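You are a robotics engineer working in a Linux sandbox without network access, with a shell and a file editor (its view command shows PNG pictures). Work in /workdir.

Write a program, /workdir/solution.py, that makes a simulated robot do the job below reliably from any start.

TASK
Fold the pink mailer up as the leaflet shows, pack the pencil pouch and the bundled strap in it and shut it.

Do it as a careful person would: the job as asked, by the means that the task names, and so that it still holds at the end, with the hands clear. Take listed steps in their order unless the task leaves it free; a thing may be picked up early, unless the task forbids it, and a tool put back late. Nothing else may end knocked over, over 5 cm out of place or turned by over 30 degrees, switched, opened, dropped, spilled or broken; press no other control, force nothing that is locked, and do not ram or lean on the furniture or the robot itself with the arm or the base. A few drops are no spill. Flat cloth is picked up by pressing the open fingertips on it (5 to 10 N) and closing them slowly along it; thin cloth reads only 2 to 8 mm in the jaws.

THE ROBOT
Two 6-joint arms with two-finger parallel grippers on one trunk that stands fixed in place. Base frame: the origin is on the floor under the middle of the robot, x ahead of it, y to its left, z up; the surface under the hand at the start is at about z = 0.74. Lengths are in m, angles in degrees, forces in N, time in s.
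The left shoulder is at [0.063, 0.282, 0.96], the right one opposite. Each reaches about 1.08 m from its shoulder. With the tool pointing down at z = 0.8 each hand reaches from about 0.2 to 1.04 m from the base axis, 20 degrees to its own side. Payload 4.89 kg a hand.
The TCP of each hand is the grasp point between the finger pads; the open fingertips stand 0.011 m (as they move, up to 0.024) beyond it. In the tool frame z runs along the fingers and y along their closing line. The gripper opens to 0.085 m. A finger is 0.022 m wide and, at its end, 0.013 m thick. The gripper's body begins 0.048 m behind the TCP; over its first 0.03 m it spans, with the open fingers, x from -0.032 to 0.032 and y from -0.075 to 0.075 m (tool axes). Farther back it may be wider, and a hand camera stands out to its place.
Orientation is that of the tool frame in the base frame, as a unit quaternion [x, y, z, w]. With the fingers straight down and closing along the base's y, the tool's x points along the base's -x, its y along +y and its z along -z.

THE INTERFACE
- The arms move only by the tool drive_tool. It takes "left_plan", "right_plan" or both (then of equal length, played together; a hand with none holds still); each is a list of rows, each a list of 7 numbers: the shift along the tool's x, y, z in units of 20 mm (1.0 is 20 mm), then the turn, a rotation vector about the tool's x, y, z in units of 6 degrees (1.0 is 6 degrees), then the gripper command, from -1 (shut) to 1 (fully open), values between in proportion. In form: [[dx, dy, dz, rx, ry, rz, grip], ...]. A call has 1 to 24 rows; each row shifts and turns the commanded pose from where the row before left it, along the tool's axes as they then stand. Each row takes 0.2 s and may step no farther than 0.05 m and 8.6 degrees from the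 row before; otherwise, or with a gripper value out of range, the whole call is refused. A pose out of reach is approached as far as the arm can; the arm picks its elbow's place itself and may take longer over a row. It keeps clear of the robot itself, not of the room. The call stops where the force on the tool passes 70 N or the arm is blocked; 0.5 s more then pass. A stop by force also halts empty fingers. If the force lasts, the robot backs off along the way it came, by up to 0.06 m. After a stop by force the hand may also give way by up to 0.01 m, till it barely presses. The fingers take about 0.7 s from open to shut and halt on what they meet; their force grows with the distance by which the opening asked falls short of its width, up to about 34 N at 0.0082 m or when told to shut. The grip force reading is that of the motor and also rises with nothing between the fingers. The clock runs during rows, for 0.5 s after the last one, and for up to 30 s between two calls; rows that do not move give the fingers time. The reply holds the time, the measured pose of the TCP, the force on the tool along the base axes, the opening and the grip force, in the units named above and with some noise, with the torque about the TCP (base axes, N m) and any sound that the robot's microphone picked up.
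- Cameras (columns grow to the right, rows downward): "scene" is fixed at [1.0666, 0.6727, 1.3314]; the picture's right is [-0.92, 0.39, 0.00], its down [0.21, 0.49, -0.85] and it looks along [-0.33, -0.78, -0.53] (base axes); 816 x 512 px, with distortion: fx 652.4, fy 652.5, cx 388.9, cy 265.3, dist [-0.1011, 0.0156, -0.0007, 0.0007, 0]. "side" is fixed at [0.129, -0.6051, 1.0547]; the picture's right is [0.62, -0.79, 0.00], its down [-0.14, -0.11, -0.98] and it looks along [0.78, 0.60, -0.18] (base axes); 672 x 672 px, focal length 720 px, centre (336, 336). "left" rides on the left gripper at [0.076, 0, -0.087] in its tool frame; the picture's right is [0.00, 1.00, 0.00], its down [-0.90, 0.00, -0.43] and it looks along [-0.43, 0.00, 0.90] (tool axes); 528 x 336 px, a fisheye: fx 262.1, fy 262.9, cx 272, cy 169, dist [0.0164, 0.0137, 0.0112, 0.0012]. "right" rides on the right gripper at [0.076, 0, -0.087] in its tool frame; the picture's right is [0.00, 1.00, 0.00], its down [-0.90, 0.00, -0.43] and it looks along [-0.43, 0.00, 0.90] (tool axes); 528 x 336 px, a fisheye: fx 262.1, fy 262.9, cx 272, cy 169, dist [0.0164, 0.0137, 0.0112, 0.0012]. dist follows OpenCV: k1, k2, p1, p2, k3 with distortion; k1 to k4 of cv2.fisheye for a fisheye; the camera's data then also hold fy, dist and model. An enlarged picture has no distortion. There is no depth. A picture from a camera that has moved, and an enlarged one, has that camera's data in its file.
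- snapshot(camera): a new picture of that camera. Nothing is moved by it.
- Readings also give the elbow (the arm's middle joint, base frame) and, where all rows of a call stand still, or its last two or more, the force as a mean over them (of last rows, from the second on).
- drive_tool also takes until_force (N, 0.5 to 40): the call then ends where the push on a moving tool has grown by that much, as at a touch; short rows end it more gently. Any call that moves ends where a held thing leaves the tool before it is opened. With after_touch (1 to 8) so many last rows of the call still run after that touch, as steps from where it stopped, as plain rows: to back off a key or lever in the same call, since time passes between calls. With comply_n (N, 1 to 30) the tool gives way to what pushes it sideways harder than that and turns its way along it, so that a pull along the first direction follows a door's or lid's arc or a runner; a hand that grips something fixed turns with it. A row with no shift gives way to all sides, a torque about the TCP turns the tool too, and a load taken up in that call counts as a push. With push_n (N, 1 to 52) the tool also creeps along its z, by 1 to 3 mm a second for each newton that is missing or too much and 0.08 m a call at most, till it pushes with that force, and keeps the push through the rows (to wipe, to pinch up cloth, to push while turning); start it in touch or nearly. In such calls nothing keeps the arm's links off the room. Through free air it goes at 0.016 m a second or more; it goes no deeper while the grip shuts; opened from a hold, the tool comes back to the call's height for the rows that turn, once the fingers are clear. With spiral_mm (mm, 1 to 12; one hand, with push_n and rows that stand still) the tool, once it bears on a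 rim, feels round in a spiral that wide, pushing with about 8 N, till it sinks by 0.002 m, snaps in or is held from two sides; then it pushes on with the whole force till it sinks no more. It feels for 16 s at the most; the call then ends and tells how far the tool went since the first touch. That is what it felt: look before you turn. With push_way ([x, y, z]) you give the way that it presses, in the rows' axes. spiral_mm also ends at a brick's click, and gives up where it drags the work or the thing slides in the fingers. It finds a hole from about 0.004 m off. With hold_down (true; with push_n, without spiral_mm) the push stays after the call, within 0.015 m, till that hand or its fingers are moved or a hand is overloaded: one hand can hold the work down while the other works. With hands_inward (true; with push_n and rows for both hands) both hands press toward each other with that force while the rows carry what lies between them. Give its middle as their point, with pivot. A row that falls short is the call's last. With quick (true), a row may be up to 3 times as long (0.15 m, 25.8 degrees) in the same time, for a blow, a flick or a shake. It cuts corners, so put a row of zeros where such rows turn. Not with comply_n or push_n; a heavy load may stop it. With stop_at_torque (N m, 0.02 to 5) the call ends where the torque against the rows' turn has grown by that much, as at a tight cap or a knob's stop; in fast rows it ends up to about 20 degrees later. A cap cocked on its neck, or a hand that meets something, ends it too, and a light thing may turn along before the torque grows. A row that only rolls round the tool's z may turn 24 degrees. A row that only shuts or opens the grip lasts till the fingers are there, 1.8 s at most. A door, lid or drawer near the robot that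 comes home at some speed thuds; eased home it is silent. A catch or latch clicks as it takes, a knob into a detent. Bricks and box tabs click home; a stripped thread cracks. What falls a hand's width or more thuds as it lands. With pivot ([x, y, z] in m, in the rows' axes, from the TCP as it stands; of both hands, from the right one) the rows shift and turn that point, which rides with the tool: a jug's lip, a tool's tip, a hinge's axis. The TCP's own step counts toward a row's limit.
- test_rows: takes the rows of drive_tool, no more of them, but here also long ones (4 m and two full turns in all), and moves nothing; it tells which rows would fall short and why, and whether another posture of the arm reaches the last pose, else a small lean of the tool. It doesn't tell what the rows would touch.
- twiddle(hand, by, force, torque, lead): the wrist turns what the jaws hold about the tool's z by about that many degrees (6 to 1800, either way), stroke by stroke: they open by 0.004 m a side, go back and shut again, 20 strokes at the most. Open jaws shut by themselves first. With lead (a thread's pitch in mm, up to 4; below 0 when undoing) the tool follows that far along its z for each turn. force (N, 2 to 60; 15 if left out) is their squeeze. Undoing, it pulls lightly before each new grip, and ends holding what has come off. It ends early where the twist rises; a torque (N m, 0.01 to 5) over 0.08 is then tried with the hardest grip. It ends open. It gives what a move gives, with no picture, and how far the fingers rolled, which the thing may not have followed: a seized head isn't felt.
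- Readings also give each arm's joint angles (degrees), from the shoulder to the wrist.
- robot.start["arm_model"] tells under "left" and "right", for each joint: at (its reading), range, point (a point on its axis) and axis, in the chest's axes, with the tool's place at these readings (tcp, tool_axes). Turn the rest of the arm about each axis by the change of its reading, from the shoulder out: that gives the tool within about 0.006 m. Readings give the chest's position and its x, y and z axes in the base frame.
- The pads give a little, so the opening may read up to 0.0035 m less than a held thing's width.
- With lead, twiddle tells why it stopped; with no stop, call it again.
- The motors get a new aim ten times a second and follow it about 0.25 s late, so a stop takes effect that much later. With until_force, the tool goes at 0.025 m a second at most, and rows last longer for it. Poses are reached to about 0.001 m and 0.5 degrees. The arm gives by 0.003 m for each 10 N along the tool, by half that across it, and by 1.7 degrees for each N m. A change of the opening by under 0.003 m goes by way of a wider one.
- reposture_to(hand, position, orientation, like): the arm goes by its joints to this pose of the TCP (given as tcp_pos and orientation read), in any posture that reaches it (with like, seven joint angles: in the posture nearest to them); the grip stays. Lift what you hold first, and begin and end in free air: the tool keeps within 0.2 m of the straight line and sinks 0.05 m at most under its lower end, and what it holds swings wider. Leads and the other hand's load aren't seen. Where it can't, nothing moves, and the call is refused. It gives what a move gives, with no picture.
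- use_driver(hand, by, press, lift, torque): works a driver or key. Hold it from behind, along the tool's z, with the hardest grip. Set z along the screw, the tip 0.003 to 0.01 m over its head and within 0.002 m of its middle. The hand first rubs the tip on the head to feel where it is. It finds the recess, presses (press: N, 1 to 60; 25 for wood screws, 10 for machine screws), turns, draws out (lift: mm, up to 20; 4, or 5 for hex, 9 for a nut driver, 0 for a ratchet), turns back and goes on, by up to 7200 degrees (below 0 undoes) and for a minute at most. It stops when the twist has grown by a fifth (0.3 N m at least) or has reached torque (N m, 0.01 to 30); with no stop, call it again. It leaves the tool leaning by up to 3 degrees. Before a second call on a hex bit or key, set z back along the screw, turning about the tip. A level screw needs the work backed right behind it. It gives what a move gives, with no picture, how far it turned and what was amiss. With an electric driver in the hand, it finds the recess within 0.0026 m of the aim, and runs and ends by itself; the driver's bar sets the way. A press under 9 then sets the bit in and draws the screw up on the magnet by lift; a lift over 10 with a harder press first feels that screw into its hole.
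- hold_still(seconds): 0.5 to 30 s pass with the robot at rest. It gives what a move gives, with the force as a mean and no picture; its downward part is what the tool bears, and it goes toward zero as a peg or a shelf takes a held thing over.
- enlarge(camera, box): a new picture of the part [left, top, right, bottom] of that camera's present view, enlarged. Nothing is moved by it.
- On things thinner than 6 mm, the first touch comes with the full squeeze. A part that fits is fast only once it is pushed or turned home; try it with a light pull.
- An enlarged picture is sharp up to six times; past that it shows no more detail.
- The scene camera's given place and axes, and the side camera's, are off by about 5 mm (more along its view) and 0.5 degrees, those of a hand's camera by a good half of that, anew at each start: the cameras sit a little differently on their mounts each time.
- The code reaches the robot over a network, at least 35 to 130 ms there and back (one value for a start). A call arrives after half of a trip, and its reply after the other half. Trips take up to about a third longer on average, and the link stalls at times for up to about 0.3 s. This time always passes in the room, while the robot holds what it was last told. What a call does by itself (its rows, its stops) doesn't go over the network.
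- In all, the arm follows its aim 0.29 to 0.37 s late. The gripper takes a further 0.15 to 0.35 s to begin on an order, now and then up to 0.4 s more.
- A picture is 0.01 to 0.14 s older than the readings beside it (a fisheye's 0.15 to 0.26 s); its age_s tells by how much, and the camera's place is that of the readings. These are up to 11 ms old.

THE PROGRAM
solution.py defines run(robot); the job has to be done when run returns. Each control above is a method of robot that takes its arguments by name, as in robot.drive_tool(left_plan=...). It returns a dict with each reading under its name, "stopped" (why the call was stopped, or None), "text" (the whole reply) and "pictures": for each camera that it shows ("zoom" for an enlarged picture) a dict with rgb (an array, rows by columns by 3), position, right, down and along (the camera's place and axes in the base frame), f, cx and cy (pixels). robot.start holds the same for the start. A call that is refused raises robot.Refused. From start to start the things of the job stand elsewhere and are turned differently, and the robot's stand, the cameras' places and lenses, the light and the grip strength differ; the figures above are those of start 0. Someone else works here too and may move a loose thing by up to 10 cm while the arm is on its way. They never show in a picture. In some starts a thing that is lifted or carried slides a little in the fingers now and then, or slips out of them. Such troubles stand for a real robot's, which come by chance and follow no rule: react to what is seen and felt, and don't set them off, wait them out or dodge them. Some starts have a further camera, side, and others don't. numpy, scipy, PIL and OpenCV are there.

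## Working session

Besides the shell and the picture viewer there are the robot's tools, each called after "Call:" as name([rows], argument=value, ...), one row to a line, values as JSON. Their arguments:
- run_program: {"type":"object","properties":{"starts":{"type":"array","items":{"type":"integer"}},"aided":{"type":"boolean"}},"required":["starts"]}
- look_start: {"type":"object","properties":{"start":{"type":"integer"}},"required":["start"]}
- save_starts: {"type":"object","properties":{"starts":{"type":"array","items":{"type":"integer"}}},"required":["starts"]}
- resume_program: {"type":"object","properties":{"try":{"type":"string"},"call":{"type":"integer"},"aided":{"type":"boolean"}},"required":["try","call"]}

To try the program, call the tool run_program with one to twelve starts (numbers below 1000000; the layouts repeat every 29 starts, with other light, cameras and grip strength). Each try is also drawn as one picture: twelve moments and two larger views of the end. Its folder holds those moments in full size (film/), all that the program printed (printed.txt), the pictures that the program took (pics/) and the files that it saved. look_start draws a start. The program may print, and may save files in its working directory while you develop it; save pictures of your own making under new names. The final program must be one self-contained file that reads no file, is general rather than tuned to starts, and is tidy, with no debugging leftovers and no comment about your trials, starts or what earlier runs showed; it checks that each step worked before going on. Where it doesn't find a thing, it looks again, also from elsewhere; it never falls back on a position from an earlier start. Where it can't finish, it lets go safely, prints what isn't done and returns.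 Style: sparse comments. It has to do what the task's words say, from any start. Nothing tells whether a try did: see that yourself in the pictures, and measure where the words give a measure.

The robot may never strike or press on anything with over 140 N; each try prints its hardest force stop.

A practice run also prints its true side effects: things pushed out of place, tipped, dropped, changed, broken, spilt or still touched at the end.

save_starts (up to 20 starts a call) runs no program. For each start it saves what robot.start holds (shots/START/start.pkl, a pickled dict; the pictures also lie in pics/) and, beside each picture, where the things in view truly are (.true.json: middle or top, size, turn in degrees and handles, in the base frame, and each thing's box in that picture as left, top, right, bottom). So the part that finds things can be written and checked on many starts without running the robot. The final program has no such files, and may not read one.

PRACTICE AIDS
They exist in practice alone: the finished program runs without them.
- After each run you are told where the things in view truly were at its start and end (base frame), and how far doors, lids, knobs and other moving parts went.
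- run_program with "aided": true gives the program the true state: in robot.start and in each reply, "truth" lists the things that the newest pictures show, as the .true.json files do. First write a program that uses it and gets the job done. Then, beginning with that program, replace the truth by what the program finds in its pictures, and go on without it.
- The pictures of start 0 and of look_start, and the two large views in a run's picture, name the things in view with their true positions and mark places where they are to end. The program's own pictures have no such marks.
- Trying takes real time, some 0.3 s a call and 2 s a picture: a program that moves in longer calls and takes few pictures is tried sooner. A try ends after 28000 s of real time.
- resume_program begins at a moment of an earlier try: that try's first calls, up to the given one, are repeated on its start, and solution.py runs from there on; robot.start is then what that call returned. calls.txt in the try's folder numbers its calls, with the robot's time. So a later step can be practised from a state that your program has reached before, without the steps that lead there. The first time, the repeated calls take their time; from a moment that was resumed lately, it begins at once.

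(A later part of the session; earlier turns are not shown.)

```bash
cd /workdir; cat src/2_motion.py src/4_hands.py
```

```text
class Linkage:
    """Kinematics of one arm, from the model that the robot gives."""
    JOINTS = [0, 1, 3, 4, 5, 6]

    def __init__(self, start, hand):
        model = start['arm_model'][hand]
        chest, axes = 1000 * vec(*start['chest position']), np.array(start['chest axes'])
        self.home = np.array(model['at'])[self.JOINTS]
        self.low, self.high = np.array(model['range'])[self.JOINTS].T
        self.points = chest + 1000 * np.array(model['point'])[self.JOINTS] @ axes
        self.axes = unit(np.array(model['axis'])[self.JOINTS] @ axes)
        self.tcp = chest + 1000 * np.array(model['tcp']) @ axes
        self.tool = Rotation.from_matrix((np.array(model['tool_axes']) @ axes).T).as_matrix()

    def forward(self, q):
        """TCP, tool axes, and each joint's point and axis."""
        spins = Rotation.from_rotvec(self.axes * np.radians(q - self.home)[:, None]).as_matrix()
        R, shift, points, axes = np.eye(3), np.zeros(3), [], []
        for point, axis, spin in zip(self.points, self.axes, spins):
            points.append(R @ point + shift)
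            axes.append(R @ axis)
            R = R @ spin
            shift = points[-1] - R @ point
        return R @ self.tcp + shift, R @ self.tool, np.array(points), np.array(axes)

    def follow(self, q, pose):
        """The joint angles after going straight to the pose, limits aside; None if out of reach."""
        for _ in range(60):
            p, R, points, axes = self.forward(q)
            miss = np.r_[pose.p - p, 200 * spin_of(pose.R @ R.T)]
            size = np.linalg.norm(miss)
            if size < .5:
                return q
            J = np.vstack([np.cross(axes, p - points).T, 200 * axes.T])
            change = np.degrees(J.T @ np.linalg.solve(J @ J.T + 25 * np.eye(6), miss * min(1, 70 / size)))
            q = q + change * min(1, 20 / np.abs(change).max())
        return None

    def posture(self, pose):
        """Joint angles for the pose with the elbow up and the wrist as at the start."""
        swing = Rotation.align_vectors([pose.R[:, 2]], [self.tool[:, 2]])[0].as_matrix()
        q = self.follow(self.home, Pose(pose.p, swing @ self.tool, 0))
        q = q if q is None else self.follow(q, pose)
        if q is not None:
            q[5] = (q[5] + 180) % 360 - 180
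        return q

    def reaches(self, *poses):
        """Whether the arm can go through the poses in one posture."""
        q = self.posture(poses[0])
        for pose in poses:
            q = q if q is None else self.follow(q, pose)
            if q is None or np.any(q < self.low + 3) or np.any(q > self.high - 3) or q[2] < 14:
                return False
        return True


def spin_of(R):
    return Rotation.from_matrix(R).as_rotvec()


class Arms:
    """Moves the hands through poses in the base frame and keeps track of their aims."""

    def __init__(self, robot):
        self.robot, self.reply, self.heard, self.aim = robot, robot.start, '', {}
        self.linkage = {hand: Linkage(robot.start, hand) for hand in SIDE}
        for hand in SIDE:
            self.rebase(hand, self.gap(hand))

    def gap(self, hand):
        return min(FULL, 1000 * self.reply[hand + '_opening'])

    def force(self, hand):
        return vec(*self.reply.get(hand + '_mean force', self.reply[hand + '_wrist_force']))

    def pose(self, hand):
        R = Rotation.from_quat(self.reply[hand + '_orientation']).as_matrix()
        return Pose(1000 * vec(*self.reply[hand + '_tcp_pos']), R, self.gap(hand))

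    def rebase(self, hand, gap=None):
        """Takes the aim anew from the readings."""
        now = self.pose(hand).jaws(self.aim[hand].gap if gap is None else gap)
        if np.linalg.norm(self.force(hand)) > 2:
            now = now.loaded(self.force(hand), self.reply[hand + '_torque'])
        self.aim[hand] = now

    def across(self, hand, start, goal):
        """Poses from start to goal: the fingertips go straight, the wrist turns within its limits."""
        arm = self.linkage[hand]
        a, b = arm.posture(start), arm.posture(goal)
        if a is None or not arm.reaches(goal):
            raise Trouble('the %s hand cannot reach its place' % hand)
        n = int(np.abs(b - a)[3:].max() / 30) + 1
        return [Pose.of_tip(start.tip() + t * (goal.tip() - start.tip()), arm.forward(a + t * (b - a))[1], goal.gap)
                for t in np.arange(1, n) / n] + [goal]

    def rows(self, paths, step, swing):
        at = {hand: self.aim[hand] for hand in paths}
        rows = {hand: [] for hand in paths}
        for goals in zip(*paths.values()):
            legs = {hand: (goal.p - at[hand].p, spin_of(at[hand].R.T @ goal.R), goal) for hand, goal in zip(paths, goals)}
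            n = max(max(np.linalg.norm(shift) / step, np.degrees(np.linalg.norm(spin)) / swing)
                    for shift, spin, _ in legs.values())
            n = max(1, int(np.ceil(n)))
            for hand, (shift, spin, goal) in legs.items():
                R = at[hand].R
                for gap in np.linspace(at[hand].gap, goal.gap, n + 1)[1:]:
                    grip = np.clip(2 * gap / FULL - 1, -1, 1)
                    rows[hand].append([float(v) for v in (*(R.T @ shift / n / 20), *(np.degrees(spin) / n / 6), grip)])
                    R = R @ Rotation.from_rotvec(spin / n).as_matrix()
                at[hand] = goal
        return rows

    def move(self, paths, step=40, swing=8, **options):
        """Returns why the move was stopped, or None."""
        rows = self.rows(paths, step, swing)
        if not options:
            rows = {hand: plan + [[0.] * 6 + plan[-1][6:]] for hand, plan in rows.items()}
        for first in range(0, len(next(iter(rows.values()))), 24):
            plans = {hand + '_plan': plan[first:first + 24] for hand, plan in rows.items()}
            self.reply = self.robot.drive_tool(**plans, **options)
            self.heard += str(self.reply.get('heard', ''))
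            if self.reply['stopped']:
                for hand in paths:
                    self.rebase(hand, (plans[hand + '_plan'][-1][6] + 1) * FULL / 2)
                return self.reply['stopped']
        for hand, path in paths.items():
            free = not options and np.linalg.norm(self.force(hand)) < 2.5
            self.aim[hand] = self.pose(hand).jaws(path[-1].gap) if free else path[-1]
        return None

    def wait(self, seconds=.5):
        self.reply = self.robot.hold_still(seconds=seconds)


class Hands(Arms):
    """Moves and looks in the frame of the mailer."""

    def __init__(self, robot):
        super().__init__(robot)
        self.mailer = Mailer(Frame(0, 0, 0))
        self.mount = {hand: np.zeros(6) for hand in SIDE}

    def at(self, hand):
        return self.mailer.frame.into(self.aim[hand])

    def stands(self, hand):
        return self.mailer.frame.into(self.pose(hand))

    def reaches(self, hand, *poses):
        return self.linkage[hand].reaches(*map(self.mailer.frame.out, poses))

    def clearance(self, *poses):
        """The least distance between the hand and the mailer on the way through the poses."""
        rim, parts = self.mailer.rim()[0], vec(((0, 0, -5), (13, 62, 29)), ((0, 0, -65), (19, 75, 30)),
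                                               ((21, 0, -102), (76, 18, 18)), ((0, 0, -150), (40, 40, 55)))
        stops = [(a.p + t * (b.p - a.p), (a, b)[round(t)].R) for a, b in zip(poses, poses[1:]) for t in np.linspace(0, 1, 8)]
        return min(np.linalg.norm((np.abs((rim - p) @ R - middle) - half).clip(0), axis=1).min()
                   for p, R in stops for middle, half in parts)

    def both(self, paths, slack=20, **options):
        paths = {hand: [self.mailer.frame.out(pose) for pose in path] for hand, path in paths.items()}
        for _ in range(4):
            stopped = self.move(paths, **options)
            if 'left the tool' not in str(stopped) or 'push_n' in options:
                break
            hand, path = next(iter(paths.items()))
            done = min(np.argmin([np.linalg.norm(pose.p - self.aim[hand].p) for pose in path]) + 1, len(path) - 1)
            paths = {hand: path[done:] for hand, path in paths.items()}
        if 'until_force' in options or 'push_n' in options:
            return stopped
        for hand, path in paths.items():
            if stopped or np.linalg.norm(self.pose(hand).p - path[-1].p) > slack:
                raise Trouble('the %s hand did not get to its place' % hand)

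    def go(self, hand, *path, **options):
        return self.both({hand: path}, **options)

    def grip(self, hand, gap):
        self.go(hand, self.at(hand).jaws(gap))

    def push(self, hand, newtons, way, *path, **options):
        """Pushes that way along the path, or on the spot, and goes on pushing."""
        way = [float(v) for v in self.at(hand).R.T @ way]
        self.go(hand, *(path or [self.at(hand)] * 5), push_n=newtons, push_way=way, hold_down=True, **options)

    def lift(self, hand, by):
        self.rebase(hand)
        self.go(hand, self.at(hand).shifted(UP * by))

    def route(self, hand, goal, height):
        """The way to above the goal, with the fingertips at least so high."""
        frame, start = self.mailer.frame, self.at(hand).raised(height)
        return [start] + [frame.into(pose) for pose in self.across(hand, frame.out(start), frame.out(goal.raised(height)))]

    def travel(self, goals, height, *then):
        routes = {hand: self.route(hand, goal, height) + list(then) for hand, goal in goals.items()}
        longest = max(map(len, routes.values()))
        self.both({hand: route + route[-1:] * (longest - len(route)) for hand, route in routes.items()})

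    def approach(self, hand, pose, by, height):
        """Comes to the pose along the fingers."""
        self.travel({hand: pose.back(by)}, height, pose.back(by))
        if self.go(hand, pose, until_force=8) and np.linalg.norm(self.stands(hand).p - pose.p) > 7:
            raise Trouble('the %s hand has met something' % hand)

    def resisted(self, hand, newtons):
        return np.linalg.norm(self.force(hand)) > newtons

    def pin(self, hand, pose, newtons, height):
        self.travel({hand: pose}, height, pose.shifted(8 * UP))
        if not self.go(hand, pose.shifted(-6 * UP), until_force=3, step=3):
            raise Trouble('the %s hand found nothing to hold down' % hand)
        self.push(hand, newtons, -UP)

    def sink(self, hand, by):
        """Presses what the hand holds down by that much, then takes the load off."""
        depth = self.stands(hand).p[2] - by
        for _ in range(14):
            left = self.stands(hand).p[2] - depth
            if left < .7 or self.resisted(hand, 34):
                break
            self.go(hand, self.at(hand).shifted(-UP * np.clip(left, 1, 3)), step=3)
        self.go(hand, self.at(hand).shifted(.35 * self.force(hand) @ self.mailer.frame.R))

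    def pinch(self, hand, pose, thickness):
        self.go(hand, pose, step=3)
        self.go(hand, pose)
        self.feel(hand, thickness)

    def feel(self, hand, thickness):
        if not thickness - 2.2 - .04 * thickness < self.gap(hand) < thickness + 4:
            raise Trouble('the %s hand does not hold what it should' % hand)

    def holds_card(self, hand):
        return 1.5 < self.gap(hand) < 7

    def release(self, hand, gap, by):
        self.grip(hand, gap)
        self.go(hand, self.at(hand).back(by))

    def stand_by(self, *hands, nearer=0, height=150):
        """The hands go to their own sides, from where their cameras see the mailer."""
        yaw = self.mailer.frame.yaw
        poses = {hand: Pose.of_tip(vec(SIDE[hand] * (220 - nearer), -30 - nearer, 170), from_side(hand, 50)) for hand in hands}
        self.travel({hand: pose.turned(0 * UP, UP, np.clip(yaw, -110, -70) - yaw) for hand, pose in poses.items()}, height)

    def let_go(self):
        """Each hand puts down what it carries, opens a little, draws back and rises."""
        for hand in sorted(SIDE, key=lambda hand: -self.pose(hand).p[2]):
            if self.gap(hand) > max(30, self.aim[hand].gap + 8) and not self.resisted(hand, 4):
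                self.move({hand: [self.aim[hand].shifted(UP * (BENCH - self.aim[hand].tip()[2]))]}, until_force=4)
            self.rebase(hand, min(FULL, self.gap(hand) + 25))
            here = self.aim[hand]
            clear = here.back(60 if here.tip()[2] < BENCH + 230 else 0)
            for pose in here, clear, clear.raised(BENCH + 250):
                self.move({hand: [pose]})

    def look(self, *hands):
        self.wait()
        return [Picture(self.robot.snapshot(camera=hand)['pictures'][hand], self.mount[hand]) for hand in hands]

    def expect(self, angles):
        self.mailer = self.mailer.folded(angles)

    def recognise(self, pictures, unsure):
        """Brings the mailer's place and folds up to date, if the pictures show it."""
        wanted = [crease for name in unsure for crease in creases(name)]
        doubt = {name: 12 if name in wanted else 3 for name, angle in self.mailer.angle.items() if angle or name in wanted}
        for wide in False, True:
            mailer, frame = self.mailer, self.mailer.frame
            if wide:
                mailer = locate(mailer, pictures, (*frame.o[:2], frame.yaw), (130, 130, 50))
            mailer, share = fit(mailer, pictures, doubt)
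            for name in unsure:
                mailer = refold(mailer, pictures, name)
            if unsure:
                mailer, share = fit(mailer, pictures, doubt)
            if share > .6:
                self.mailer = Mailer(mailer.frame, self.mailer.angle).folded({name: mailer.angle[name] for name in wanted})
                return True
        return False

    def watch(self, hands, *unsure):
        """Looks at the mailer with the cameras of these hands, where they are."""
        if not any(self.recognise(self.look(*hands), unsure) for _ in range(2)):
            raise Trouble('the mailer is not to be seen')

    def inspect(self, hands, *unsure):
        """Looks at the mailer with free hands, if need be from several places."""
        for nearer in 0, 60, -50:
            self.stand_by(*hands, nearer=nearer)
            if self.recognise(self.look(*hands), unsure):
                return
        raise Trouble('the mailer is not to be seen')

    def require_place(self, frame, within):
        if self.mailer.frame.apart(frame) > within:
            raise Trouble('the mailer has slipped')

    def require(self, name, least):
        if self.mailer.angle[name] < least:
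            raise Trouble('the %s panel is folded by only %.0f degrees' % (name, self.mailer.angle[name]))
```

```bash
cd /workdir; cat src/5_job.py
```

```text
class Job(Hands):
    def __init__(self, robot):
        super().__init__(robot)
        self.items = [Item('pencil pouch', (125, 50, 18), GREY, STRIPE, (125, 12)),
                      Item('bundled strap', (110, 36, 16), BLUE, TAN, (42, 36))]
        self.bench = self.place = self.carrier = self.closer = None

    def steps(self):
        """Each step with the creases that are in doubt if it fails."""
        pouch, strap = self.items
        return [('finding the things', self.survey, []),
                ('raising the front wall', self.raise_front, ['front']),
                ('drawing the blank near', self.carry, ['front']),
                ('raising the back wall', self.raise_back, ['back', 'front', 'lid']),
                ('folding the right ears', self.right_ears, ['back', 'front']),
                ('folding the left ears', lambda: self.fold_ears('left'), ['back', 'front']),
                ('folding the right wall', self.first_side, ['back', 'front', 'right', *ears('right'), *ears('left')]),
                ('folding the left wall', self.second_side, ['left', *ears('left')]),
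                ('packing the pouch', lambda: self.pack(pouch, CARD), ['lid']),
                ('packing the strap', lambda: self.pack(strap, CARD + pouch.height), ['lid']),
                ('folding the tuck flap and one wing', self.first_flaps, ['lid', 'tuck']),
                ('folding the other wing', self.second_wing, ['lid', 'tuck']),
                ('shutting the lid', self.shut, ['lid', 'tuck'])]

    def overview(self, x, apart):
        self.travel({hand: self.mailer.frame.into(Pose.of_tip(vec(x, -k * apart, BENCH + 360), tool(-90 * k)))
                     for hand, k in SIDE.items()}, 360)
        return self.look(*SIDE)

    def survey(self):
        """Finds the blank, the bench and the items, and learns from the blank how the cameras sit on the hands."""
        for x, apart in (720, 230), (640, 300), (780, 180):
            pictures = self.overview(x, apart)
            mailer, share = fit(locate(self.mailer, pictures, (680, 0, -80), (230, 330, 100)), pictures, {})
            if share > .3:
                break
        else:
            raise Trouble('the blank is not to be seen')
        x, y, _ = mailer.frame.o
        self.travel({hand: self.mailer.frame.into(Pose.of_tip(vec(x - 50, y / 2 - k * 170, BENCH + 300), tool(180, 0, 10)))
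                     for hand, k in SIDE.items()}, 300)
        pictures += self.look(*SIDE)
        self.mailer, share = fit(mailer, pictures, {}, list(self.mount.values()))
        self.bench = find_bench(pictures, self.mailer)
        if share < .6 or self.bench is None:
            raise Trouble('the blank is not seen clearly')
        for item in self.items:
            item.frame = item.find(pictures[:2], self.bench.out(vec(300, 260, 0)), 380)

    def front_wall(self, angle, out, aside):
        return self.mailer.folded({'front': angle}).point('front', out, aside)

    def worker(self):
        """The hand that lifts the front wall, and where the other holds the base down."""
        for hand in ('right', 'left') if self.mailer.frame.yaw > -95 else ('left', 'right'):
            k = SIDE[hand]
            pin = Pose.of_paddle(vec(-10 * k, 40, CARD), tool(90 + 45 * k, 90 + 45 * k, 33), -UP)
            if self.reaches(OTHER[hand], pin.raised(120), pin) and self.reaches(hand, self.upright_pinch(hand)):
                return hand, pin
        raise Trouble('the blank is out of reach')

    @staticmethod
    def upright_pinch(hand):
        return Pose.of_tip(vec(35 * SIDE[hand], -54, 32), tool(OUTWARD[hand]))

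    def raise_front(self):
        """The inner face of an open finger presses on the wall's edge, lifts it by friction and sweeps it over."""
        hand, pin = self.worker()
        aside, R = 35 * SIDE[hand], tool(OUTWARD[hand], 270, 4)

        def finger(point, gap=FULL):
            return Pose.of_finger(point, R, gap, -BACK)

        def sweep(angle):
            if angle > 90:
                return finger(self.front_wall(angle, 45, aside), 30)
            return finger(self.front_wall(angle, 58.8, aside) - 14 * UP, np.interp(angle, (55, 90), (60, 30)))

        self.travel({hand: finger(vec(aside, -179, 0))}, 170)
        self.pin(OTHER[hand], pin, 30, 170)
        self.watch([hand], 'front')
        if np.linalg.norm(self.stands(OTHER[hand]).p - pin.p) > 15:
            raise Trouble('the blank has moved')
        for _ in range(6):
            angle = self.mailer.angle['front']
            edge = self.front_wall(angle, 58.8, aside)
            start = finger(edge - vec(0, 6, min(edge[2] + 1.5, 14)))
            self.go(hand, start.shifted(vec(0, -angle / 2, 8)))
            if angle > 38:
                break
            newtons, by = (12, 25) if angle < 3 else (10, 40)
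            self.go(hand, start, start.shifted(5 * BACK), step=3)
            self.push(hand, newtons, BACK)
            arc = [self.front_wall(angle + a, 58.8, 0) - self.front_wall(angle, 58.8, 0) for a in range(5, by + 1, 5)]
            self.push(hand, newtons, BACK, *map(self.at(hand).shifted, arc), step=3)
            self.expect({'front': angle + by})
            self.watch(SIDE, 'front')
            self.rebase(hand)
            if self.mailer.angle['front'] > 38:
                break
            self.go(hand, self.at(hand).shifted(vec(0, -14, -8)))
            self.expect({'front': max(0, self.mailer.angle['front'] * .6 - 6)})
        self.require('front', 38)
        self.go(hand, *map(sweep, (60, 70, 80, 90, 100, 110, 120, 130, 137, 143, 130, 115, 100, 90)), step=8)
        self.go(hand, self.upright_pinch(hand).jaws(60))
        self.lift(OTHER[hand], 30)
        self.expect({'front': 72})
        self.inspect([OTHER[hand]], 'front')
        self.require('front', 55)
        self.carrier = hand

    def work_place(self):
        """Near the front edge of the bench, clear of the items and as squarely before the robot as can be."""
        def merit(frame):
            spots = [frame.into(item.frame.out(item.length / 2 * k * ACROSS))
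                     for item in self.items if item.frame for k in (-1, 0, 1)]
            return min([np.linalg.norm(rim - spot, axis=1).min() for spot in spots] + [65]) - .2 * abs(frame.o[1])

        rim, yaw = self.mailer.rim()[0], np.clip(self.bench.yaw, -106, -74)
        depth = 80 + 75 * abs(np.sin(np.radians(yaw - self.bench.yaw)))
        return max((Frame(*self.bench.out(vec(x, depth, 0))[:2], yaw) for x in range(220, 291, 10)), key=merit)

    def grasp_front(self, hand):
        pinch = self.upright_pinch(hand)
        if np.linalg.norm(self.stands(hand).tip() - pinch.tip()) > 15:
            self.approach(hand, pinch.jaws(60), 60, 150)
        self.go(hand, pinch.jaws(30))
        self.pinch(hand, pinch, CARD)
        self.expect({'front': 90})

    def draw(self, hand, goal, tilt):
        """Takes the mailer by its front wall and draws it to the goal, tilted so far."""
        self.grasp_front(hand)
        grasp = self.at(hand)
        tilted = grasp.turned(vec(0, 270, 0), ACROSS, -tilt)
        self.go(hand, tilted, step=10, swing=4)
        self.mailer = Mailer(goal, self.mailer.angle)
        self.stand_by(OTHER[hand], height=200)
        self.go(hand, tilted, step=15, swing=3)
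        self.go(hand, grasp, step=10)
        self.inspect([OTHER[hand]], 'front')
        self.require_place(goal, 30)
        self.place = goal

    def carry(self):
        self.draw(self.carrier, self.work_place(), 14)

    def get_under_lid(self, hand):
        """The other hand tips the blank by its front wall, so that the shut fingers can slip under the lid."""
        holder, k = OTHER[hand], -SIDE[hand]
        if not self.holds_card(holder):
            self.grasp_front(holder)
        grasp, under = self.at(holder), Pose.of_tip(vec(-60 * k, 238, 12), from_side(hand, 52))
        self.go(holder, grasp.turned(vec(215 * k, 50, 0), vec(-145, 215 * k, 0), 16), step=10, swing=4)
        self.feel(holder, CARD)
        beside = under.shifted(-42 * k * ACROSS)
        self.travel({hand: beside}, 170, beside, under)
        self.go(holder, grasp, step=10, swing=4)
        self.release(holder, 60, 60)
        self.expect({'front': 70, 'back': 6, 'lid': 4})

    def raise_back(self):
        """One hand holds the blank down, the other swings the lid over with the back wall and presses the crease."""
        holder, hand = self.carrier, OTHER[self.carrier]
        k = SIDE[holder]

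        def swing(angle):
            bent = self.mailer.folded({'back': angle, 'lid': 0})
            point = bent.point('back', 187, -60 * k, -10) - 14 * UP * np.cos(np.radians(min(angle, 90)))
            return Pose.of_tip(point, from_side(hand, 52))

        def press(angle, out=50, aside=-20):
            bent = self.mailer.folded({'back': angle})
            return Pose.of_paddle(bent.point('back', out, aside * k), tool(OUTWARD[holder], 90, 20), -BACK)

        if self.mailer.angle['back'] < 20:
            self.get_under_lid(hand)
            self.pin(holder, Pose.of_paddle(vec(45 * k, -20, CARD), tool(270, OUTWARD[holder], 20), -UP), 25, 100)
            self.watch(SIDE)
            self.go(hand, *map(swing, (15, 25, 35, 45, 55, 65, 75, 85, 75, 65, 55, 45, 40)), step=25)
            self.lift(holder, 90)
            self.expect({'back': 41, 'lid': 2})
        else:
            beside = swing(min(45, self.mailer.angle['back'] - 12)).shifted(-100 * k * ACROSS)
            self.travel({hand: beside}, 170, beside, beside.shifted(100 * k * ACROSS))
        self.pin(holder, Pose.of_paddle(vec(143 * k, -12, CARD), tool(OUTWARD[holder], OUTWARD[holder], 27), -UP), 25, 100)
        self.watch(SIDE, 'back')
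        self.require('back', 20)
        self.go(hand, *map(swing, range(45, 136, 10)), step=25)
        self.go(hand, press(133, 180, -50), press(133), step=15)
        self.go(hand, *map(press, (150, 158, 166, 174, 180)), step=4, slack=35)
        self.go(hand, press(140), *(Pose.of_tip(vec(x * k, y, z), tool(OUTWARD[holder], 90, lean))
                                    for x, y, z, lean in ((-20, 65, 50, 12), (-20, 150, 60, 0), (-170, 140, 130, 0))))
        self.lift(holder, 100)
        self.expect({'front': 70, 'back': 80, 'left back ear': -12, 'right back ear': -12})
        self.inspect(SIDE, 'back', 'front', 'lid')
        self.require('back', 68)

    def hold_front(self, hand):
        if self.holds_card(hand):
            return
        pinch = Pose.of_tip(vec(30 * SIDE[hand], -54, 32), from_side(hand, 30)).turned(vec(0, -54, CARD / 2), ACROSS, 3)
        self.approach(hand, pinch.jaws(60), 50, 130)
        self.pinch(hand, pinch, CARD)
        self.expect({'front': 87})
        self.inspect([OTHER[hand]], 'back')

    def fold_ears(self, hand):
        k, R = SIDE[hand], from_side(hand, 50)
        self.hold_front(OTHER[hand])
        held = self.mailer.frame
        for wall, j, out, aside in ('back', 1, 31, vec(-5 * k, 48, 0)), ('front', -1, 27, vec(0, -28, 0)):
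            ear = '%s %s ear' % (hand, wall)

            def sweep(angle):
                return self.mailer.pushing(ear, angle, out, 77 * j, R)

            clear = sweep(95).shifted(45 * k * ACROSS)
            self.approach(hand, sweep(0).shifted(aside), 70, 120)
            self.go(hand, *map(sweep, (*range(0, 136, 15), 148)), step=10)
            stuck = self.resisted(hand, 9)
            self.go(hand, sweep(120), sweep(95), clear, clear.back(50))
            if stuck:
                raise Trouble('the %s sticks' % ear)
            self.expect({ear: 75})
        self.inspect([hand], 'back', *ears(hand))
        self.require_place(held, 8)
        for ear in ears(hand):
            self.require(ear, 55)

    def ears_stand_out(self, hand):
        return self.mailer.angle[hand + ' outer'] < 30 and min(self.mailer.angle[ear] for ear in ears(hand)) < 68

    def right_ears(self):
        self.fold_ears('right')
        self.release('left', 60, 60)
        self.expect({'front': 80})
        self.inspect(SIDE, 'front', 'back')

    def nudge_back(self, hand):
        """A push on the lid's wing brings the back wall upright again."""
        def push(angle):
            return self.mailer.folded({'back': angle}).pushing(hand + ' wing', 0, 38, 165.6, from_side(hand, 60))

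        behind = push(self.mailer.angle['back'] - 9)
        self.approach(hand, behind, 60, 150)
        self.go(hand, push(80), push(91), push(80), push(74), step=5)
        self.go(hand, push(74).back(60))
        self.expect({'back': 83})
        self.inspect([hand], 'back')

    def clasp_ears(self, hand):
        """Takes both ears of one side by their tips and presses them down, which holds both walls upright."""
        k, holder, back = SIDE[hand], OTHER[hand], min(84, self.mailer.angle['back'])
        self.go(holder, self.at(holder).turned(vec(0, -54, CARD / 2), ACROSS, 86 - back), swing=2)
        pinch = Pose.of_tip(vec(87.5 * k, 6.5, 20), from_front(25))
        self.approach(hand, pinch.shifted(7 * k * ACROSS).jaws(50), 70, 120)
        self.go(hand, pinch, step=2)
        self.pinch(hand, pinch, CARD)
        self.release(holder, 50, 60)
        for _ in range(3):
            self.sink(hand, (88 - back) / 1.1)
            self.expect({'front': 87, 'back': 87, **dict.fromkeys(ears(hand), 90)})
            self.inspect([holder], 'back')
            back = self.mailer.angle['back']
            if back > 85:
                break
        self.require('back', 78)

    @staticmethod
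    def inner_finger(hand, x, z, lean, gap):
        return Pose.of_finger(vec(SIDE[hand] * x, -2, z), tool(270, OUTWARD[hand], lean), gap, -SIDE[hand] * ACROSS)

    def raise_side(self, hand, pivot, tip):
        """The other hand tips the mailer; the shut fingers get under the side flap and lay it over the ears."""
        k, holder = SIDE[hand], OTHER[hand]

        def paddle(x, z, slope, lean, spin):
            normal = vec(-k * np.sin(np.radians(slope)), 0, np.cos(np.radians(slope)))
            R = tool(OUTWARD[holder] + k * spin, OUTWARD[hand], lean)
            return Pose.of_paddle(vec(k * x, -2, z) - normal * CARD / 2, R, normal)

        def rising(angle, lean, spin=0):
            out = np.interp(angle, (45, 92), (68, 90))
            return paddle(90.7 + out * np.cos(np.radians(angle)), 1.5 + out * np.sin(np.radians(angle)), angle, lean, spin)

        def laying(angle, lean):
            return paddle(90.7 - 44 * np.sin(np.radians(angle)), 60.6 + 44 * np.cos(np.radians(angle)), 90 + angle, lean, 90)

        grasp, beside = self.at(holder), rising(19, 55).shifted(66 * k * ACROSS)
        self.go(holder, grasp.turned(-k * pivot * ACROSS, BACK, -k * tip), step=5)
        self.travel({hand: beside}, 90, beside, rising(19, 55))
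        self.both({holder: [grasp], hand: [rising(28, 55)]}, step=6)
        self.go(hand, rising(36, 55), rising(45, 55), step=4)
        self.expect(dict(zip(creases(hand), (45, 8, 6))))
        self.confirm(hand)
< truncated lines 299-344 >
...     self.push(hand, 32 if 'click' in self.heard else 45, -UP, *[self.at(hand)] * 8)
        self.rebase(hand)
        self.go(hand, astride(87.5, 24, 13))
        self.grip(hand, 40)
        self.lift(hand, 80)

    def check_side(self, hand):
        self.inspect(SIDE, hand, 'back', 'lid')
        self.require(hand + ' outer', 80)
        self.expect(dict(zip(creases(hand), LATCHED)))

    def first_side(self):
        if self.ears_stand_out('right'):
            self.right_ears()
        if self.ears_stand_out('left'):
            self.fold_ears('left')
        self.hold_front('right')
        self.nudge_back('left')
        self.clasp_ears('left')
        self.roll_side('right', 215, 8)
        self.release('left', 50, 60)
        self.expect({'left front ear': 73, 'left back ear': 71})
        self.check_side('right')

    def second_side(self):
        if self.ears_stand_out('left'):
            self.fold_ears('left')
        self.hold_front('right')
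        self.roll_side('left', 92, 12)
        self.release('right', 50, 60)
        self.check_side('left')

    def sight(self, item):
        """Finds the item on the bench, looking from several places if need be."""
        for x, apart in (720, 230), (800, 180), (620, 300):
            item.frame = item.find(self.overview(x, apart), self.bench.out(vec(320, 260, 0)), 420)
            if item.frame:
                return self.stand_by(*SIDE)
        raise Trouble('the %s is not to be seen' % item.name)

    def passage(self, item, hand, azimuth, lean):
        """The grasp across the item with the camera that way, and the way round the lid to the front of the mailer."""
        k, middle = SIDE[hand], self.mailer.frame.into(item.frame.o)
        middle[2] = 4 + 11 * np.sin(np.radians(lean))
        grasp, R = Pose.of_tip(middle, tool(azimuth, azimuth, lean), item.width), tool(OUTWARD[hand], OUTWARD[hand], lean)
        behind, beside = (Pose.of_tip(vec(200 * k, y, 45), R, item.width) for y in (np.clip(middle[1], -25, 215), -25))
        frame = self.mailer.frame
        turning = [frame.into(pose) for pose in self.across(hand, frame.out(grasp.raised(45)), frame.out(behind))]
        return [grasp, grasp.raised(45), *turning, beside, beside.raised(95)]

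    def plan(self, item):
        """The hand, camera azimuth and lean with which the item can be taken, or None."""
        frame = self.mailer.frame
        hand = 'left' if frame.into(item.frame.o)[0] < 0 else 'right'
        ends = sorted((item.frame.yaw + by for by in (0, 180)), key=lambda end: heading(end) @ self.bench.R[:, 1])
        for lean in 0, 12, 22:
            for end in ends[:1 if lean else 2]:
                try:
                    path = self.passage(item, hand, end - frame.yaw, lean)
                except Trouble:
                    continue
                if self.reaches(hand, path[0].back(90), *path) and self.clearance(path[0].back(90), *path) > 8:
                    return hand, end - frame.yaw, lean
        return None

    def draw_near(self, item):
        """The shut fingers press on the item and slide it toward a free spot beside the lid."""
        middle = self.mailer.frame.into(item.frame.o) * (1, 1, 0)
        hand = 'left' if middle[0] < 0 else 'right'
        way = vec(205 * SIDE[hand], 170, 0) - middle
        way *= min(1, 110 / np.linalg.norm(way))
        azimuth = 270 + 25 * SIDE[hand]
        press = Pose.of_paddle(middle + item.height * UP, tool(azimuth, azimuth, 28), -UP)
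        if self.clearance(press.raised(120), press, press.shifted(way)) < 5:
            press = Pose.of_tip(middle + item.height * UP, tool(OUTWARD[hand]))
        self.fetch(hand, press.raised(100))
        if self.spot(item, hand):
            self.pin(hand, press, 8, 100)
            self.push(hand, 8, -UP, self.at(hand).shifted(way), step=6)
            self.lift(hand, 100)
            self.spot(item, hand)

    def fetch(self, hand, pose):
        """Goes to a pose behind the mailer, round the lid."""
        if self.stands(hand).tip()[1] < 100 < pose.tip()[1]:
            self.travel({hand: Pose.of_tip(vec(240 * SIDE[hand], 150, 130), tool(OUTWARD[hand]))}, 130)
        self.travel({hand: pose}, pose.tip()[2])

    def spot(self, item, hand):
        """Looks at the item from close by. Tells whether it is still where it was."""
        before, item.frame = item.frame, item.find(self.look(hand), item.frame.o, 130)
        if item.frame is None:
            self.sight(item)
            return False
        return np.linalg.norm((item.frame.o - before.o)[:2]) < 8 and abs(item.frame.R[:, 0] @ before.R[:, 1]) < .12

    def pick(self, item):
        """Brings the item beside the mailer. Returns the hand, its lean and how far the item has slid in it."""
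        for _ in range(10):
            if np.all(np.abs(self.mailer.frame.into(item.frame.o)[:2]) < (95, 60)):
                raise Trouble('the %s lies across the mailer' % item.name)
            plan = self.plan(item)
            if plan is None:
                self.draw_near(item)
                continue
            hand, azimuth, lean = plan
            self.fetch(hand, self.passage(item, *plan)[0].jaws(FULL).back(90))
            if self.spot(item, hand):
                break
        else:
            raise Trouble('the %s cannot be taken' % item.name)
        azimuth += (item.frame.yaw - self.mailer.frame.yaw - azimuth + 90) % 180 - 90
        grasp, *path = self.passage(item, hand, azimuth, lean)
        around = grasp.jaws(item.width + 24)
        self.go(hand, around.back(60), around.back(28))
        if self.go(hand, around, step=5, until_force=8):
            raise Trouble('a finger has met the %s' % item.name)
        self.pinch(hand, grasp.jaws(item.width - 12), item.width)
        self.go(hand, *(pose.jaws(item.width - 12) for pose in path), step=20, swing=6)
        self.feel(hand, item.width)
        x, y, z = self.pose(hand).tip()
        held = Frame(x, y, self.mailer.frame.yaw + OUTWARD[hand], z - grasp.tip()[2])
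        return hand, lean, item.slid(*self.look(hand), held)

    def packed(self, item, floor, hand):
        """Looks into the mailer. Tells whether the item lies there."""
        over = Pose.of_tip(vec(0, -30, 115), turn(ACROSS, 8) @ tool(OUTWARD[hand]), FULL)
        self.go(hand, over)
        pictures = self.look(hand)
        self.go(hand, over.shifted(200 * SIDE[hand] * ACROSS))
        self.inspect(SIDE)
        return item.find(pictures, self.mailer.frame.o, 50, BENCH + floor, PINK) is not None

    def pack(self, item, floor):
        if item.frame is None:
            hand = self.nearer_hand()
            self.travel({hand: Pose.of_tip(vec(200 * SIDE[hand], -30, 115), tool(OUTWARD[hand]), FULL)}, 115)
            if self.packed(item, floor, hand):
                return
            self.sight(item)
        try:
            hand, lean, slid = self.pick(item)
        finally:
            item.frame = None
        angle = np.radians(lean)
        low = 70 - 43 * np.cos(angle) + 13 * np.sin(angle)
        x, y = -SIDE[hand] * slid, min(0, self.mailer.point('lid', 35, 0, CARD / 2)[1] - 66)
        R = turn(ACROSS, 8) @ tool(OUTWARD[hand], OUTWARD[hand], lean)
        over, near, inside = (Pose.of_tip(vec(x, *at), R, item.width).jaws(item.width - 12)
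                              for at in ((y - 8, 95), (y, low + 12), (y, low)))
        self.go(hand, over, step=20)
        self.feel(hand, item.width)
        self.go(hand, near, step=12)
        self.go(hand, inside, step=3, until_force=4)
        self.grip(hand, item.width + 7)
        self.go(hand, self.at(hand).shifted(vec(0, -10, 70)))
        if not self.packed(item, floor, hand):
            raise Trouble('the %s is not in the mailer' % item.name)

    def slope(self):
        """How far the lid has come from flat open."""
        return self.mailer.angle['back'] + self.mailer.angle['lid']

    def lid(self, slope=None):
        """The mailer with its lid at that slope, and the turn from an upright lid to that."""
        slope = self.slope() if slope is None else slope
        return self.mailer.folded({'lid': slope - self.mailer.angle['back']}), turn(ACROSS, slope - 90)

    def fold_tuck(self, hand):
        k, (mailer, tilt) = SIDE[hand], self.lid()

        def sweep(angle):
            return mailer.pushing('tuck', angle, 42, 10 * k, tilt @ from_side(hand, 20))

        behind = sweep(0).shifted(20 * tilt @ BACK)
        self.travel({hand: behind}, 250, behind)
        self.go(hand, *map(sweep, (*range(0, 106, 15), 117)), step=10)
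        self.go(hand, sweep(100), sweep(80), sweep(62), sweep(62).back(50))
        self.expect({'tuck': 60})

    def fold_wing(self, hand):
        k, (mailer, tilt) = SIDE[hand], self.lid()

        def sweep(angle):
            R = tilt @ turn(UP, -k * np.interp(angle, (90, 150), (0, 30))) @ from_side(hand, 60)
            return mailer.pushing(hand + ' wing', angle, 38, 165.6, R)

        self.approach(hand, sweep(0).shifted(20 * tilt @ BACK), 60, 200)
        self.go(hand, *map(sweep, (*range(0, 151, 15), 160, 170, 174)), step=10)
        self.go(hand, sweep(140), sweep(120), sweep(100), sweep(80), sweep(80).back(60))
        self.expect({hand + ' wing': 90})

    def first_flaps(self):
        holder = self.closer = self.closer or self.nearer_hand()
        hand, (mailer, tilt) = OTHER[holder], self.lid()
        pinch = Pose.of_tip(mailer.point('lid', 65, 60 * SIDE[holder], 0), tilt @ from_side(holder, 60))
        self.approach(holder, pinch.jaws(60), 110, 150)
        self.pinch(holder, pinch, CARD)
        self.inspect([hand])
        self.fold_tuck(hand)
        self.fold_wing(hand)
        self.release(holder, 60, 110)
        self.inspect(SIDE, 'back', 'tuck', hand + ' wing')
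        self.require('tuck', 45)
        self.require(hand + ' wing', 75)

    def nearer_hand(self):
        return 'left' if self.mailer.frame.o[1] > -45 else 'right'

    def second_wing(self):
        hand, holder = self.closer, OTHER[self.closer]
        pinch = Pose.of_tip(vec(87.4 * SIDE[holder], -8, 43), from_front(42))
        self.approach(holder, pinch.jaws(28), 70, 120)
        self.pinch(holder, pinch, 10)
        self.go(holder, pinch.turned(pinch.tip() * (1, 1, 0), BACK, 1.5 * SIDE[holder]))
        self.stand_by(hand)
        self.fold_wing(hand)
        self.go(holder, pinch)
        self.release(holder, 28, 90)
        self.inspect(SIDE, hand + ' wing', 'lid', 'back')
        self.require(hand + ' wing', 75)

    def reopen(self, hand, to):
        """The shut fingers get under the tuck flap from the side and swing the lid back."""
        def under(slope):
            return Pose.of_tip(self.lid(slope)[0].point('lid', 108, 62 * SIDE[hand], 0), from_side(hand, 72))

        slopes = np.linspace(min(self.slope() + 34, 172), to, 10)
        self.approach(hand, under(slopes[0]), 80, 100)
        self.go(hand, *map(under, (*slopes, 105, 125)), under(125).back(80), step=10)
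        self.expect({'lid': 12})
        self.inspect([hand], 'lid', 'tuck')

    def tuck_in(self, hand):
        """The jaws take the ridge of lid and tuck flap between them and steer the flap in behind the front wall."""
        holder, aside, gap = OTHER[hand], 22 * SIDE[hand], 32

        def on_lid(slope, out, lean):
            return Pose.of_finger(self.lid(slope)[0].point('lid', out, aside), tool(OUTWARD[hand], 270, lean), gap, BACK)

        def astride(slope, tuck):
            mailer, lean = self.lid(slope)[0].folded({'tuck': tuck}), np.interp(slope, (92, 158), (0, 26))
            lid, flap = ([mailer.point(name, out, aside) for out in (0, 1)] for name in ('lid', 'tuck'))
            span = flap[0] - lid[0] + gap * turn(ACROSS, lean) @ BACK
            return on_lid(slope, np.linalg.solve(np.c_[lid[1] - lid[0], flap[0] - flap[1]][1:], span[1:])[0], lean)

        def steer(*stations, step=8):
            self.go(hand, *(astride(*at) for at in stations), step=step)
            if self.gap(hand) > gap + 6 or self.resisted(hand, 12):
                raise Trouble('a flap catches on a wall')

        outward = tool(OUTWARD[holder], OUTWARD[holder], 25)
        self.pin(holder, Pose.of_tip(vec(86 * SIDE[holder], 0, 64), outward, x=-11), 20, 120)
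        for to in 84, 76, 68:
            if self.slope() > 104:
                self.reopen(hand, to)
        catch = astride(self.slope(), 108)
        self.approach(hand, catch.back(45).shifted(5 * BACK), 30, 240)
        self.go(hand, catch.back(8).shifted(3 * BACK), catch, step=5)
        steer((100, 110), (110, 111), (122, 112))
        steer((132, 113), (142, 113))
        steer((150, 113), (158, 108), (163, 100), step=5)
        self.go(hand, on_lid(168, 76, 5), on_lid(178, 76, -10), on_lid(183, 76, -10), step=5, swing=5)
        self.lift(hand, 90)
        self.lift(holder, 80)
        self.expect({'back': 89, 'lid': 90, 'tuck': 90, 'left wing': 90, 'right wing': 90})
        self.stand_by(holder)

    def shut(self):
        """At last the fingers press on the lid and draw it forward, which sets the tuck flap hard against the front wall."""
        hand = self.closer
        if self.slope() < 162:
            self.tuck_in(hand)
        self.pin(hand, Pose.of_tip(vec(0, -22, 59), tool(OUTWARD[hand])), 12, 110)
        self.push(hand, 14, -UP, self.at(hand).shifted(-8 * BACK), step=2)
        self.rebase(hand)
        self.go(hand, self.at(hand).shifted(14 * UP), step=3)
        self.lift(hand, 70)
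        self.inspect(SIDE, 'lid')
        self.require('lid', 176 - self.mailer.angle['back'])

    def recover(self, unsure):
        """Finds the mailer anew, from above if need be, and draws it back to its place if it has been shifted."""
        self.stand_by(*SIDE, height=250)
        try:
            self.inspect(SIDE, *unsure)
        except Trouble:
            self.mailer = locate(self.mailer, self.overview(680, 230), (640, 0, -80), (230, 330, 100))
            self.inspect(SIDE, *unsure)
        if self.place and not self.closer and self.mailer.frame.apart(self.place) > 40:
            hand = self.nearer_hand()
            self.draw(hand, self.place, 0)
            self.release(hand, 60, 60)
            self.inspect(SIDE, 'front', *unsure)

    def attempt(self, step, unsure):
        for tries_left in reversed(range(TRIES)):
            try:
                return step()
            except Trouble:
                self.let_go()
                if not tries_left:
                    raise
                if self.bench:
                    self.recover(unsure)


def run(robot):
    job = Job(robot)
    steps = job.steps()
    for done, (_, step, unsure) in enumerate(steps):
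        try:
            job.attempt(step, unsure)
        except (Trouble, robot.Refused) as trouble:
            job.let_go()
            print('Stopped, as %s. Not done: %s.' % (trouble, ', '.join(name for name, *_ in steps[done:])))
            return
    print('The mailer is folded, packed and shut.')
```

```bash
cd /workdir; cat runs/071_start45/printed.txt | tail; ls runs/071_start45 runs/071_start45/pics | tail -40; tail -15 runs/071_start45/calls.txt | cut -c1-200
```

```text
TROUBLE #239 the right hand does not hold what it should ['<lambda>:776', 'pack:1239', 'pick:1215', 'pinch:680'] box -0.2 0.4 y0.5 t0 | lfe=89 lbe=89 lo=90 lt=93 li=86
148_left.json
148_left.png
156_left.json
156_left.png
175_right.json
175_right.png
182_right.json
182_right.png
204_left.json
204_left.png
205_right.json
205_right.png
213_left.json
213_left.png
219_left.json
219_left.png
241_left.json
241_left.png
242_right.json
242_right.png
248_left.json
248_left.png
255_left.json
255_left.png
264_left.json
264_left.png
269_left.json
269_left.png
270_right.json
270_right.png
276_right.json
276_right.png
281_left.json
281_left.png
282_right.json
282_right.png
283_zoom.json
283_zoom.png
284_zoom.json
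284_zoom.png
235 493.5 s snapshot
236 495.5 s drive_tool
237 497.5 s drive_tool
238 499.3 s drive_tool
239 500.5 s drive_tool
240 500.7 s snapshot
241 500.9 s snapshot
242 501.0 s enlarge
243 501.1 s enlarge
244 503.8 s drive_tool
245 505.2 s drive_tool
246 506.6 s drive_tool
247 508.3 s drive_tool
248 509.7 s drive_tool
249 511.5 s drive_tool
```

```bash
cd /workdir; cat dev/build.py; cat dev/wrap.py; tail -20 solution.py
```

```text
# build.py [final] | [from RUN STEP] [look IDX CALL] [exp FILE] [last N] [retries N]
import sys,glob,pickle
a=sys.argv[1:]; src=''.join(open(f).read() for f in sorted(glob.glob('/workdir/src/*.py')))
opt=lambda k,d:int(a[a.index(k)+1]) if k in a else d
if 'final' not in a:
    st,first=None,0
    if 'from' in a:
        i=a.index('from'); d=sorted(glob.glob('/workdir/runs/%s*'%a[i+1]))[-1]; first=int(a[i+2]); st=pickle.load(open(d+'/states.pkl','rb'))[first]
        if 'look' in a:
            i=a.index('look'); st.update(pickle.load(open(d+'/looks.pkl','rb'))[int(a[i+1])]['state'],n=int(a[i+2]))
        print('resume',d,'call',st['n'])
    src+='\nSTATE=%r\nFIRST=%d;LAST=%d;RETRIES=%d\n'%(st,first,opt('last',99),opt('retries',0))+open('/workdir/dev/wrap.py').read()
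    if 'exp' in a: src+=open('/workdir/'+a[a.index('exp')+1]).read()
open('/workdir/solution.py','w').write(src)


import pickle, traceback, sys, time
np.set_printoptions(precision=1, suppress=True, linewidth=200)
def short(n): return ''.join(w[0] for w in n.split())
TN = {'front': 'front wall', 'back': 'back wall', 'lid': 'lid', 'tuck': 'tuck flap'}
for h in SIDE:
    TN.update({h + ' front ear': h + ' front ear', h + ' back ear': h + ' back ear', h + ' wing': h + ' lid wing', h + ' outer': h + ' outer wall', h + ' top': h + ' wall top', h + ' inner': h + ' inner wall'})
class Count:
    def __init__(s, r, n): s.r, s.n, s.start, s.Refused = r, n, r.start, r.Refused
    def __getattr__(s, k):
        def f(**kw):
            s.n += 1
            return getattr(s.r, k)(**kw)
        return f
_fit = fit
def fit(*a):
    m, q = _fit(*a); SHARES.append(round(float(q), 2)); return m, q
SHARES = []; LOOKS = []; OUT = []
def say(*a):
    OUT.append(' '.join(map(str, a)))
class Dev(Job):
    def T(s): return {t['name'].replace('pink mailer ', ''): t for t in s.reply.get('truth', [])}
    def true_frame(s):
        T = s.T()
        if 'pink mailer' not in T: return None
        m = T['pink mailer']; a = m['yaw']
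        if 'left outer wall' in T and 'right outer wall' in T:
            d = np.array(T['right outer wall']['pivot']) - T['left outer wall']['pivot']; a = np.degrees(np.arctan2(d[1], d[0]))
        return Frame(m['centre'][0] * 1000, m['centre'][1] * 1000, a)
    def where(s):
        return '/'.join('%s:%d' % (f.name, f.lineno) for f in traceback.extract_stack() if f.name in Job.__dict__ and f.name not in ('attempt', '__init__'))[-34:]
    def status(s, seen=False):
        T, F = s.T(), s.true_frame()
        if F is None: return ''
        e = s.mailer.frame.into(F.o)
        out = 'box %.1f %.1f y%.1f t%s |' % (e[0], e[1], F.yaw - s.mailer.frame.yaw, T['pink mailer'].get('tilt'))
        for n, tn in TN.items():
            if tn in T and (abs(T[tn]['now']) > 3 or s.mailer.angle[n] > 3):
                out += ' %s=%.0f' % (short(n), T[tn]['now'])
                if seen and abs(T[tn]['now'] - s.mailer.angle[n]) > 2: out += '(%.0f)' % s.mailer.angle[n]
        return out
    def move(s, paths, **kw):
        h0 = len(s.heard); st = super().move(paths, **kw); h = next(iter(paths))
        say('  #%d' % s.robot.n, s.where(), h[0], s.stands(h).tip().round(0), 'w%.1f' % s.gap(h), 'F', (s.force(h) @ s.mailer.frame.R).round(0), s.status(), s.heard[h0:], (st or '')[:50])
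        return st
    def look(s, *hands):
        P = super().look(*hands)
        LOOKS.append(dict(n=s.robot.n, where=s.where(), hands=hands, data=[p.data for p in P], state=s.state(), truth=s.T(), poses={h: (s.pose(h).p, s.pose(h).R, s.gap(h)) for h in SIDE}))
        return P
    def recognise(s, pictures, unsure):
        SHARES.clear(); ok = super().recognise(pictures, unsure); LOOKS[-1]['unsure'] = unsure
        say('SEE #%d L%d' % (s.robot.n, len(LOOKS) - 1), s.where(), ok, SHARES, s.status(True))
        return ok
    def photos(s):
        from PIL import Image
        ims = [s.robot.snapshot(camera=c)['pictures'][c]['rgb'] for c in SIDE]
        for c in 'scene', 'side':
            d = s.robot.start['pictures'].get(c)
            if d:
                v = np.array([d['right'], d['down'], d['along']]) @ (s.mailer.frame.out(vec(0, 0, 70)) / 1000 - d['position']); u, w = v[:2] / v[2] * d['f'] + (d['cx'], d['cy']); r = .2 * d['f'] / v[2]
                H, W = d['rgb'].shape[:2]; box = [int(max(0, u - r)), int(max(0, w - r * .64)), int(min(W, u + r)), int(min(H, w + r * .64))]
                try: ims.append(s.robot.enlarge(camera=c, box=box)['pictures']['zoom']['rgb'])
                except Exception as e: say('nozoom', e)
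        M = Image.new('RGB', (1320, 840))
        for i, im in enumerate(ims): M.paste(Image.fromarray(im).resize((660, 420)), (i % 2 * 660, i // 2 * 420))
        M.save('x_%d.png' % s.robot.n)
    def spot(s, item, hand):
        r = super().spot(item, hand); s.item(item, item.frame); return r
    def item(s, item, f):
        t = s.T().get(item.name)
        if t and f: say('ITEM L%d' % (len(LOOKS) - 1), item.name, 'err', f.into(np.array(t['centre']) * 1000)[:2], '%.0f' % ((t['yaw'] - f.yaw + 90) % 180 - 90), 'at', s.mailer.frame.into(np.array(t['centre']) * 1000))
        else: say('ITEM L%d' % (len(LOOKS) - 1), item.name, f and s.mailer.frame.into(f.o))
    def state(s):
        fr = lambda f: f and [float(f.o[0]), float(f.o[1]), float(f.yaw)]
        extra = {k: v for k, v in vars(s).items() if isinstance(v, (str, bool, int, set)) and k != 'heard'}
        return dict(frame=fr(s.mailer.frame), angle={k: float(v) for k, v in s.mailer.angle.items()}, mount={h: m.tolist() for h, m in s.mount.items()},
                    bench=fr(s.bench), items=[fr(i.frame) for i in s.items], extra=extra, gaps={h: float(a.gap) for h, a in s.aim.items()})
    def restore(s, d):
        fr = lambda f: f and Frame(*f)
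        s.mailer = Mailer(fr(d['frame']), d['angle']); s.bench = fr(d['bench']); vars(s).update(d['extra'])
        for h in SIDE: s.mount[h][:] = d['mount'][h]; s.rebase(h, d['gaps'][h])
        for i, f in zip(s.items, d['items']): i.frame = fr(f)
def run(robot):
    n0 = 0
    if STATE: robot.start['arm_model'] = STATE['model']; n0 = STATE['n']
    job = Dev(Count(robot, n0)); states = {}; fails = 0; t0 = time.time()
    if STATE: job.restore(STATE)
    let_go = job.let_go
    def logged():
        nonlocal fails
        e = sys.exc_info()[1]; fails += 1
        if isinstance(e, Trouble):
            msg = 'TROUBLE #%d %s %s %s' % (job.robot.n, e, ['%s:%d' % (f.name, f.lineno) for f in traceback.extract_tb(e.__traceback__)][1:5], job.status())
            say(msg); print(msg[:260]); say('TEXT', job.reply.get('text', '')[:300].replace('\n', ' ')); job.photos()
        if fails > RETRIES: raise SystemExit
        let_go()
    job.let_go = logged
    try:
        for i, (name, step, unsure) in enumerate(job.steps()):
            if not FIRST <= i <= LAST: continue
            states[i] = dict(job.state(), n=job.robot.n, model=robot.start['arm_model'])
            say('STEP', i, name, '#%d' % job.robot.n, 't%.0f' % job.reply['time'])
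            job.attempt(step, unsure)
            if i == 0:
                say('SEE', job.status(), job.mount, 'bench', job.bench.o, job.bench.yaw)
                for it in job.items: job.item(it, it.frame)
        states[LAST + 1] = dict(job.state(), n=job.robot.n, model=robot.start['arm_model'])
        job.wait(20); T = job.T(); print('done', job.status(), 'wing z', [T[n]['centre'][2] for n in T if 'wing' in n])
    except (SystemExit, Trouble): pass
    finally:
        say('END', 'real %.0f' % (time.time() - t0))
        open('log.txt', 'w').write('\n'.join(OUT) + '\n'); pickle.dump(states, open('states.pkl', 'wb')); pickle.dump(LOOKS, open('looks.pkl', 'wb'))
            msg = 'TROUBLE #%d %s %s %s' % (job.robot.n, e, ['%s:%d' % (f.name, f.lineno) for f in traceback.extract_tb(e.__traceback__)][1:5], job.status())
            say(msg); print(msg[:260]); say('TEXT', job.reply.get('text', '')[:300].replace('\n', ' ')); job.photos()
        if fails > RETRIES: raise SystemExit
        let_go()
    job.let_go = logged
    try:
        for i, (name, step, unsure) in enumerate(job.steps()):
            if not FIRST <= i <= LAST: continue
            states[i] = dict(job.state(), n=job.robot.n, model=robot.start['arm_model'])
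            say('STEP', i, name, '#%d' % job.robot.n, 't%.0f' % job.reply['time'])
            job.attempt(step, unsure)
            if i == 0:
                say('SEE', job.status(), job.mount, 'bench', job.bench.o, job.bench.yaw)
                for it in job.items: job.item(it, it.frame)
        states[LAST + 1] = dict(job.state(), n=job.robot.n, model=robot.start['arm_model'])
        job.wait(20); T = job.T(); print('done', job.status(), 'wing z', [T[n]['centre'][2] for n in T if 'wing' in n])
    except (SystemExit, Trouble): pass
    finally:
        say('END', 'real %.0f' % (time.time() - t0))
        open('log.txt', 'w').write('\n'.join(OUT) + '\n'); pickle.dump(states, open('states.pkl', 'wb')); pickle.dump(LOOKS, open('looks.pkl', 'wb'))
```

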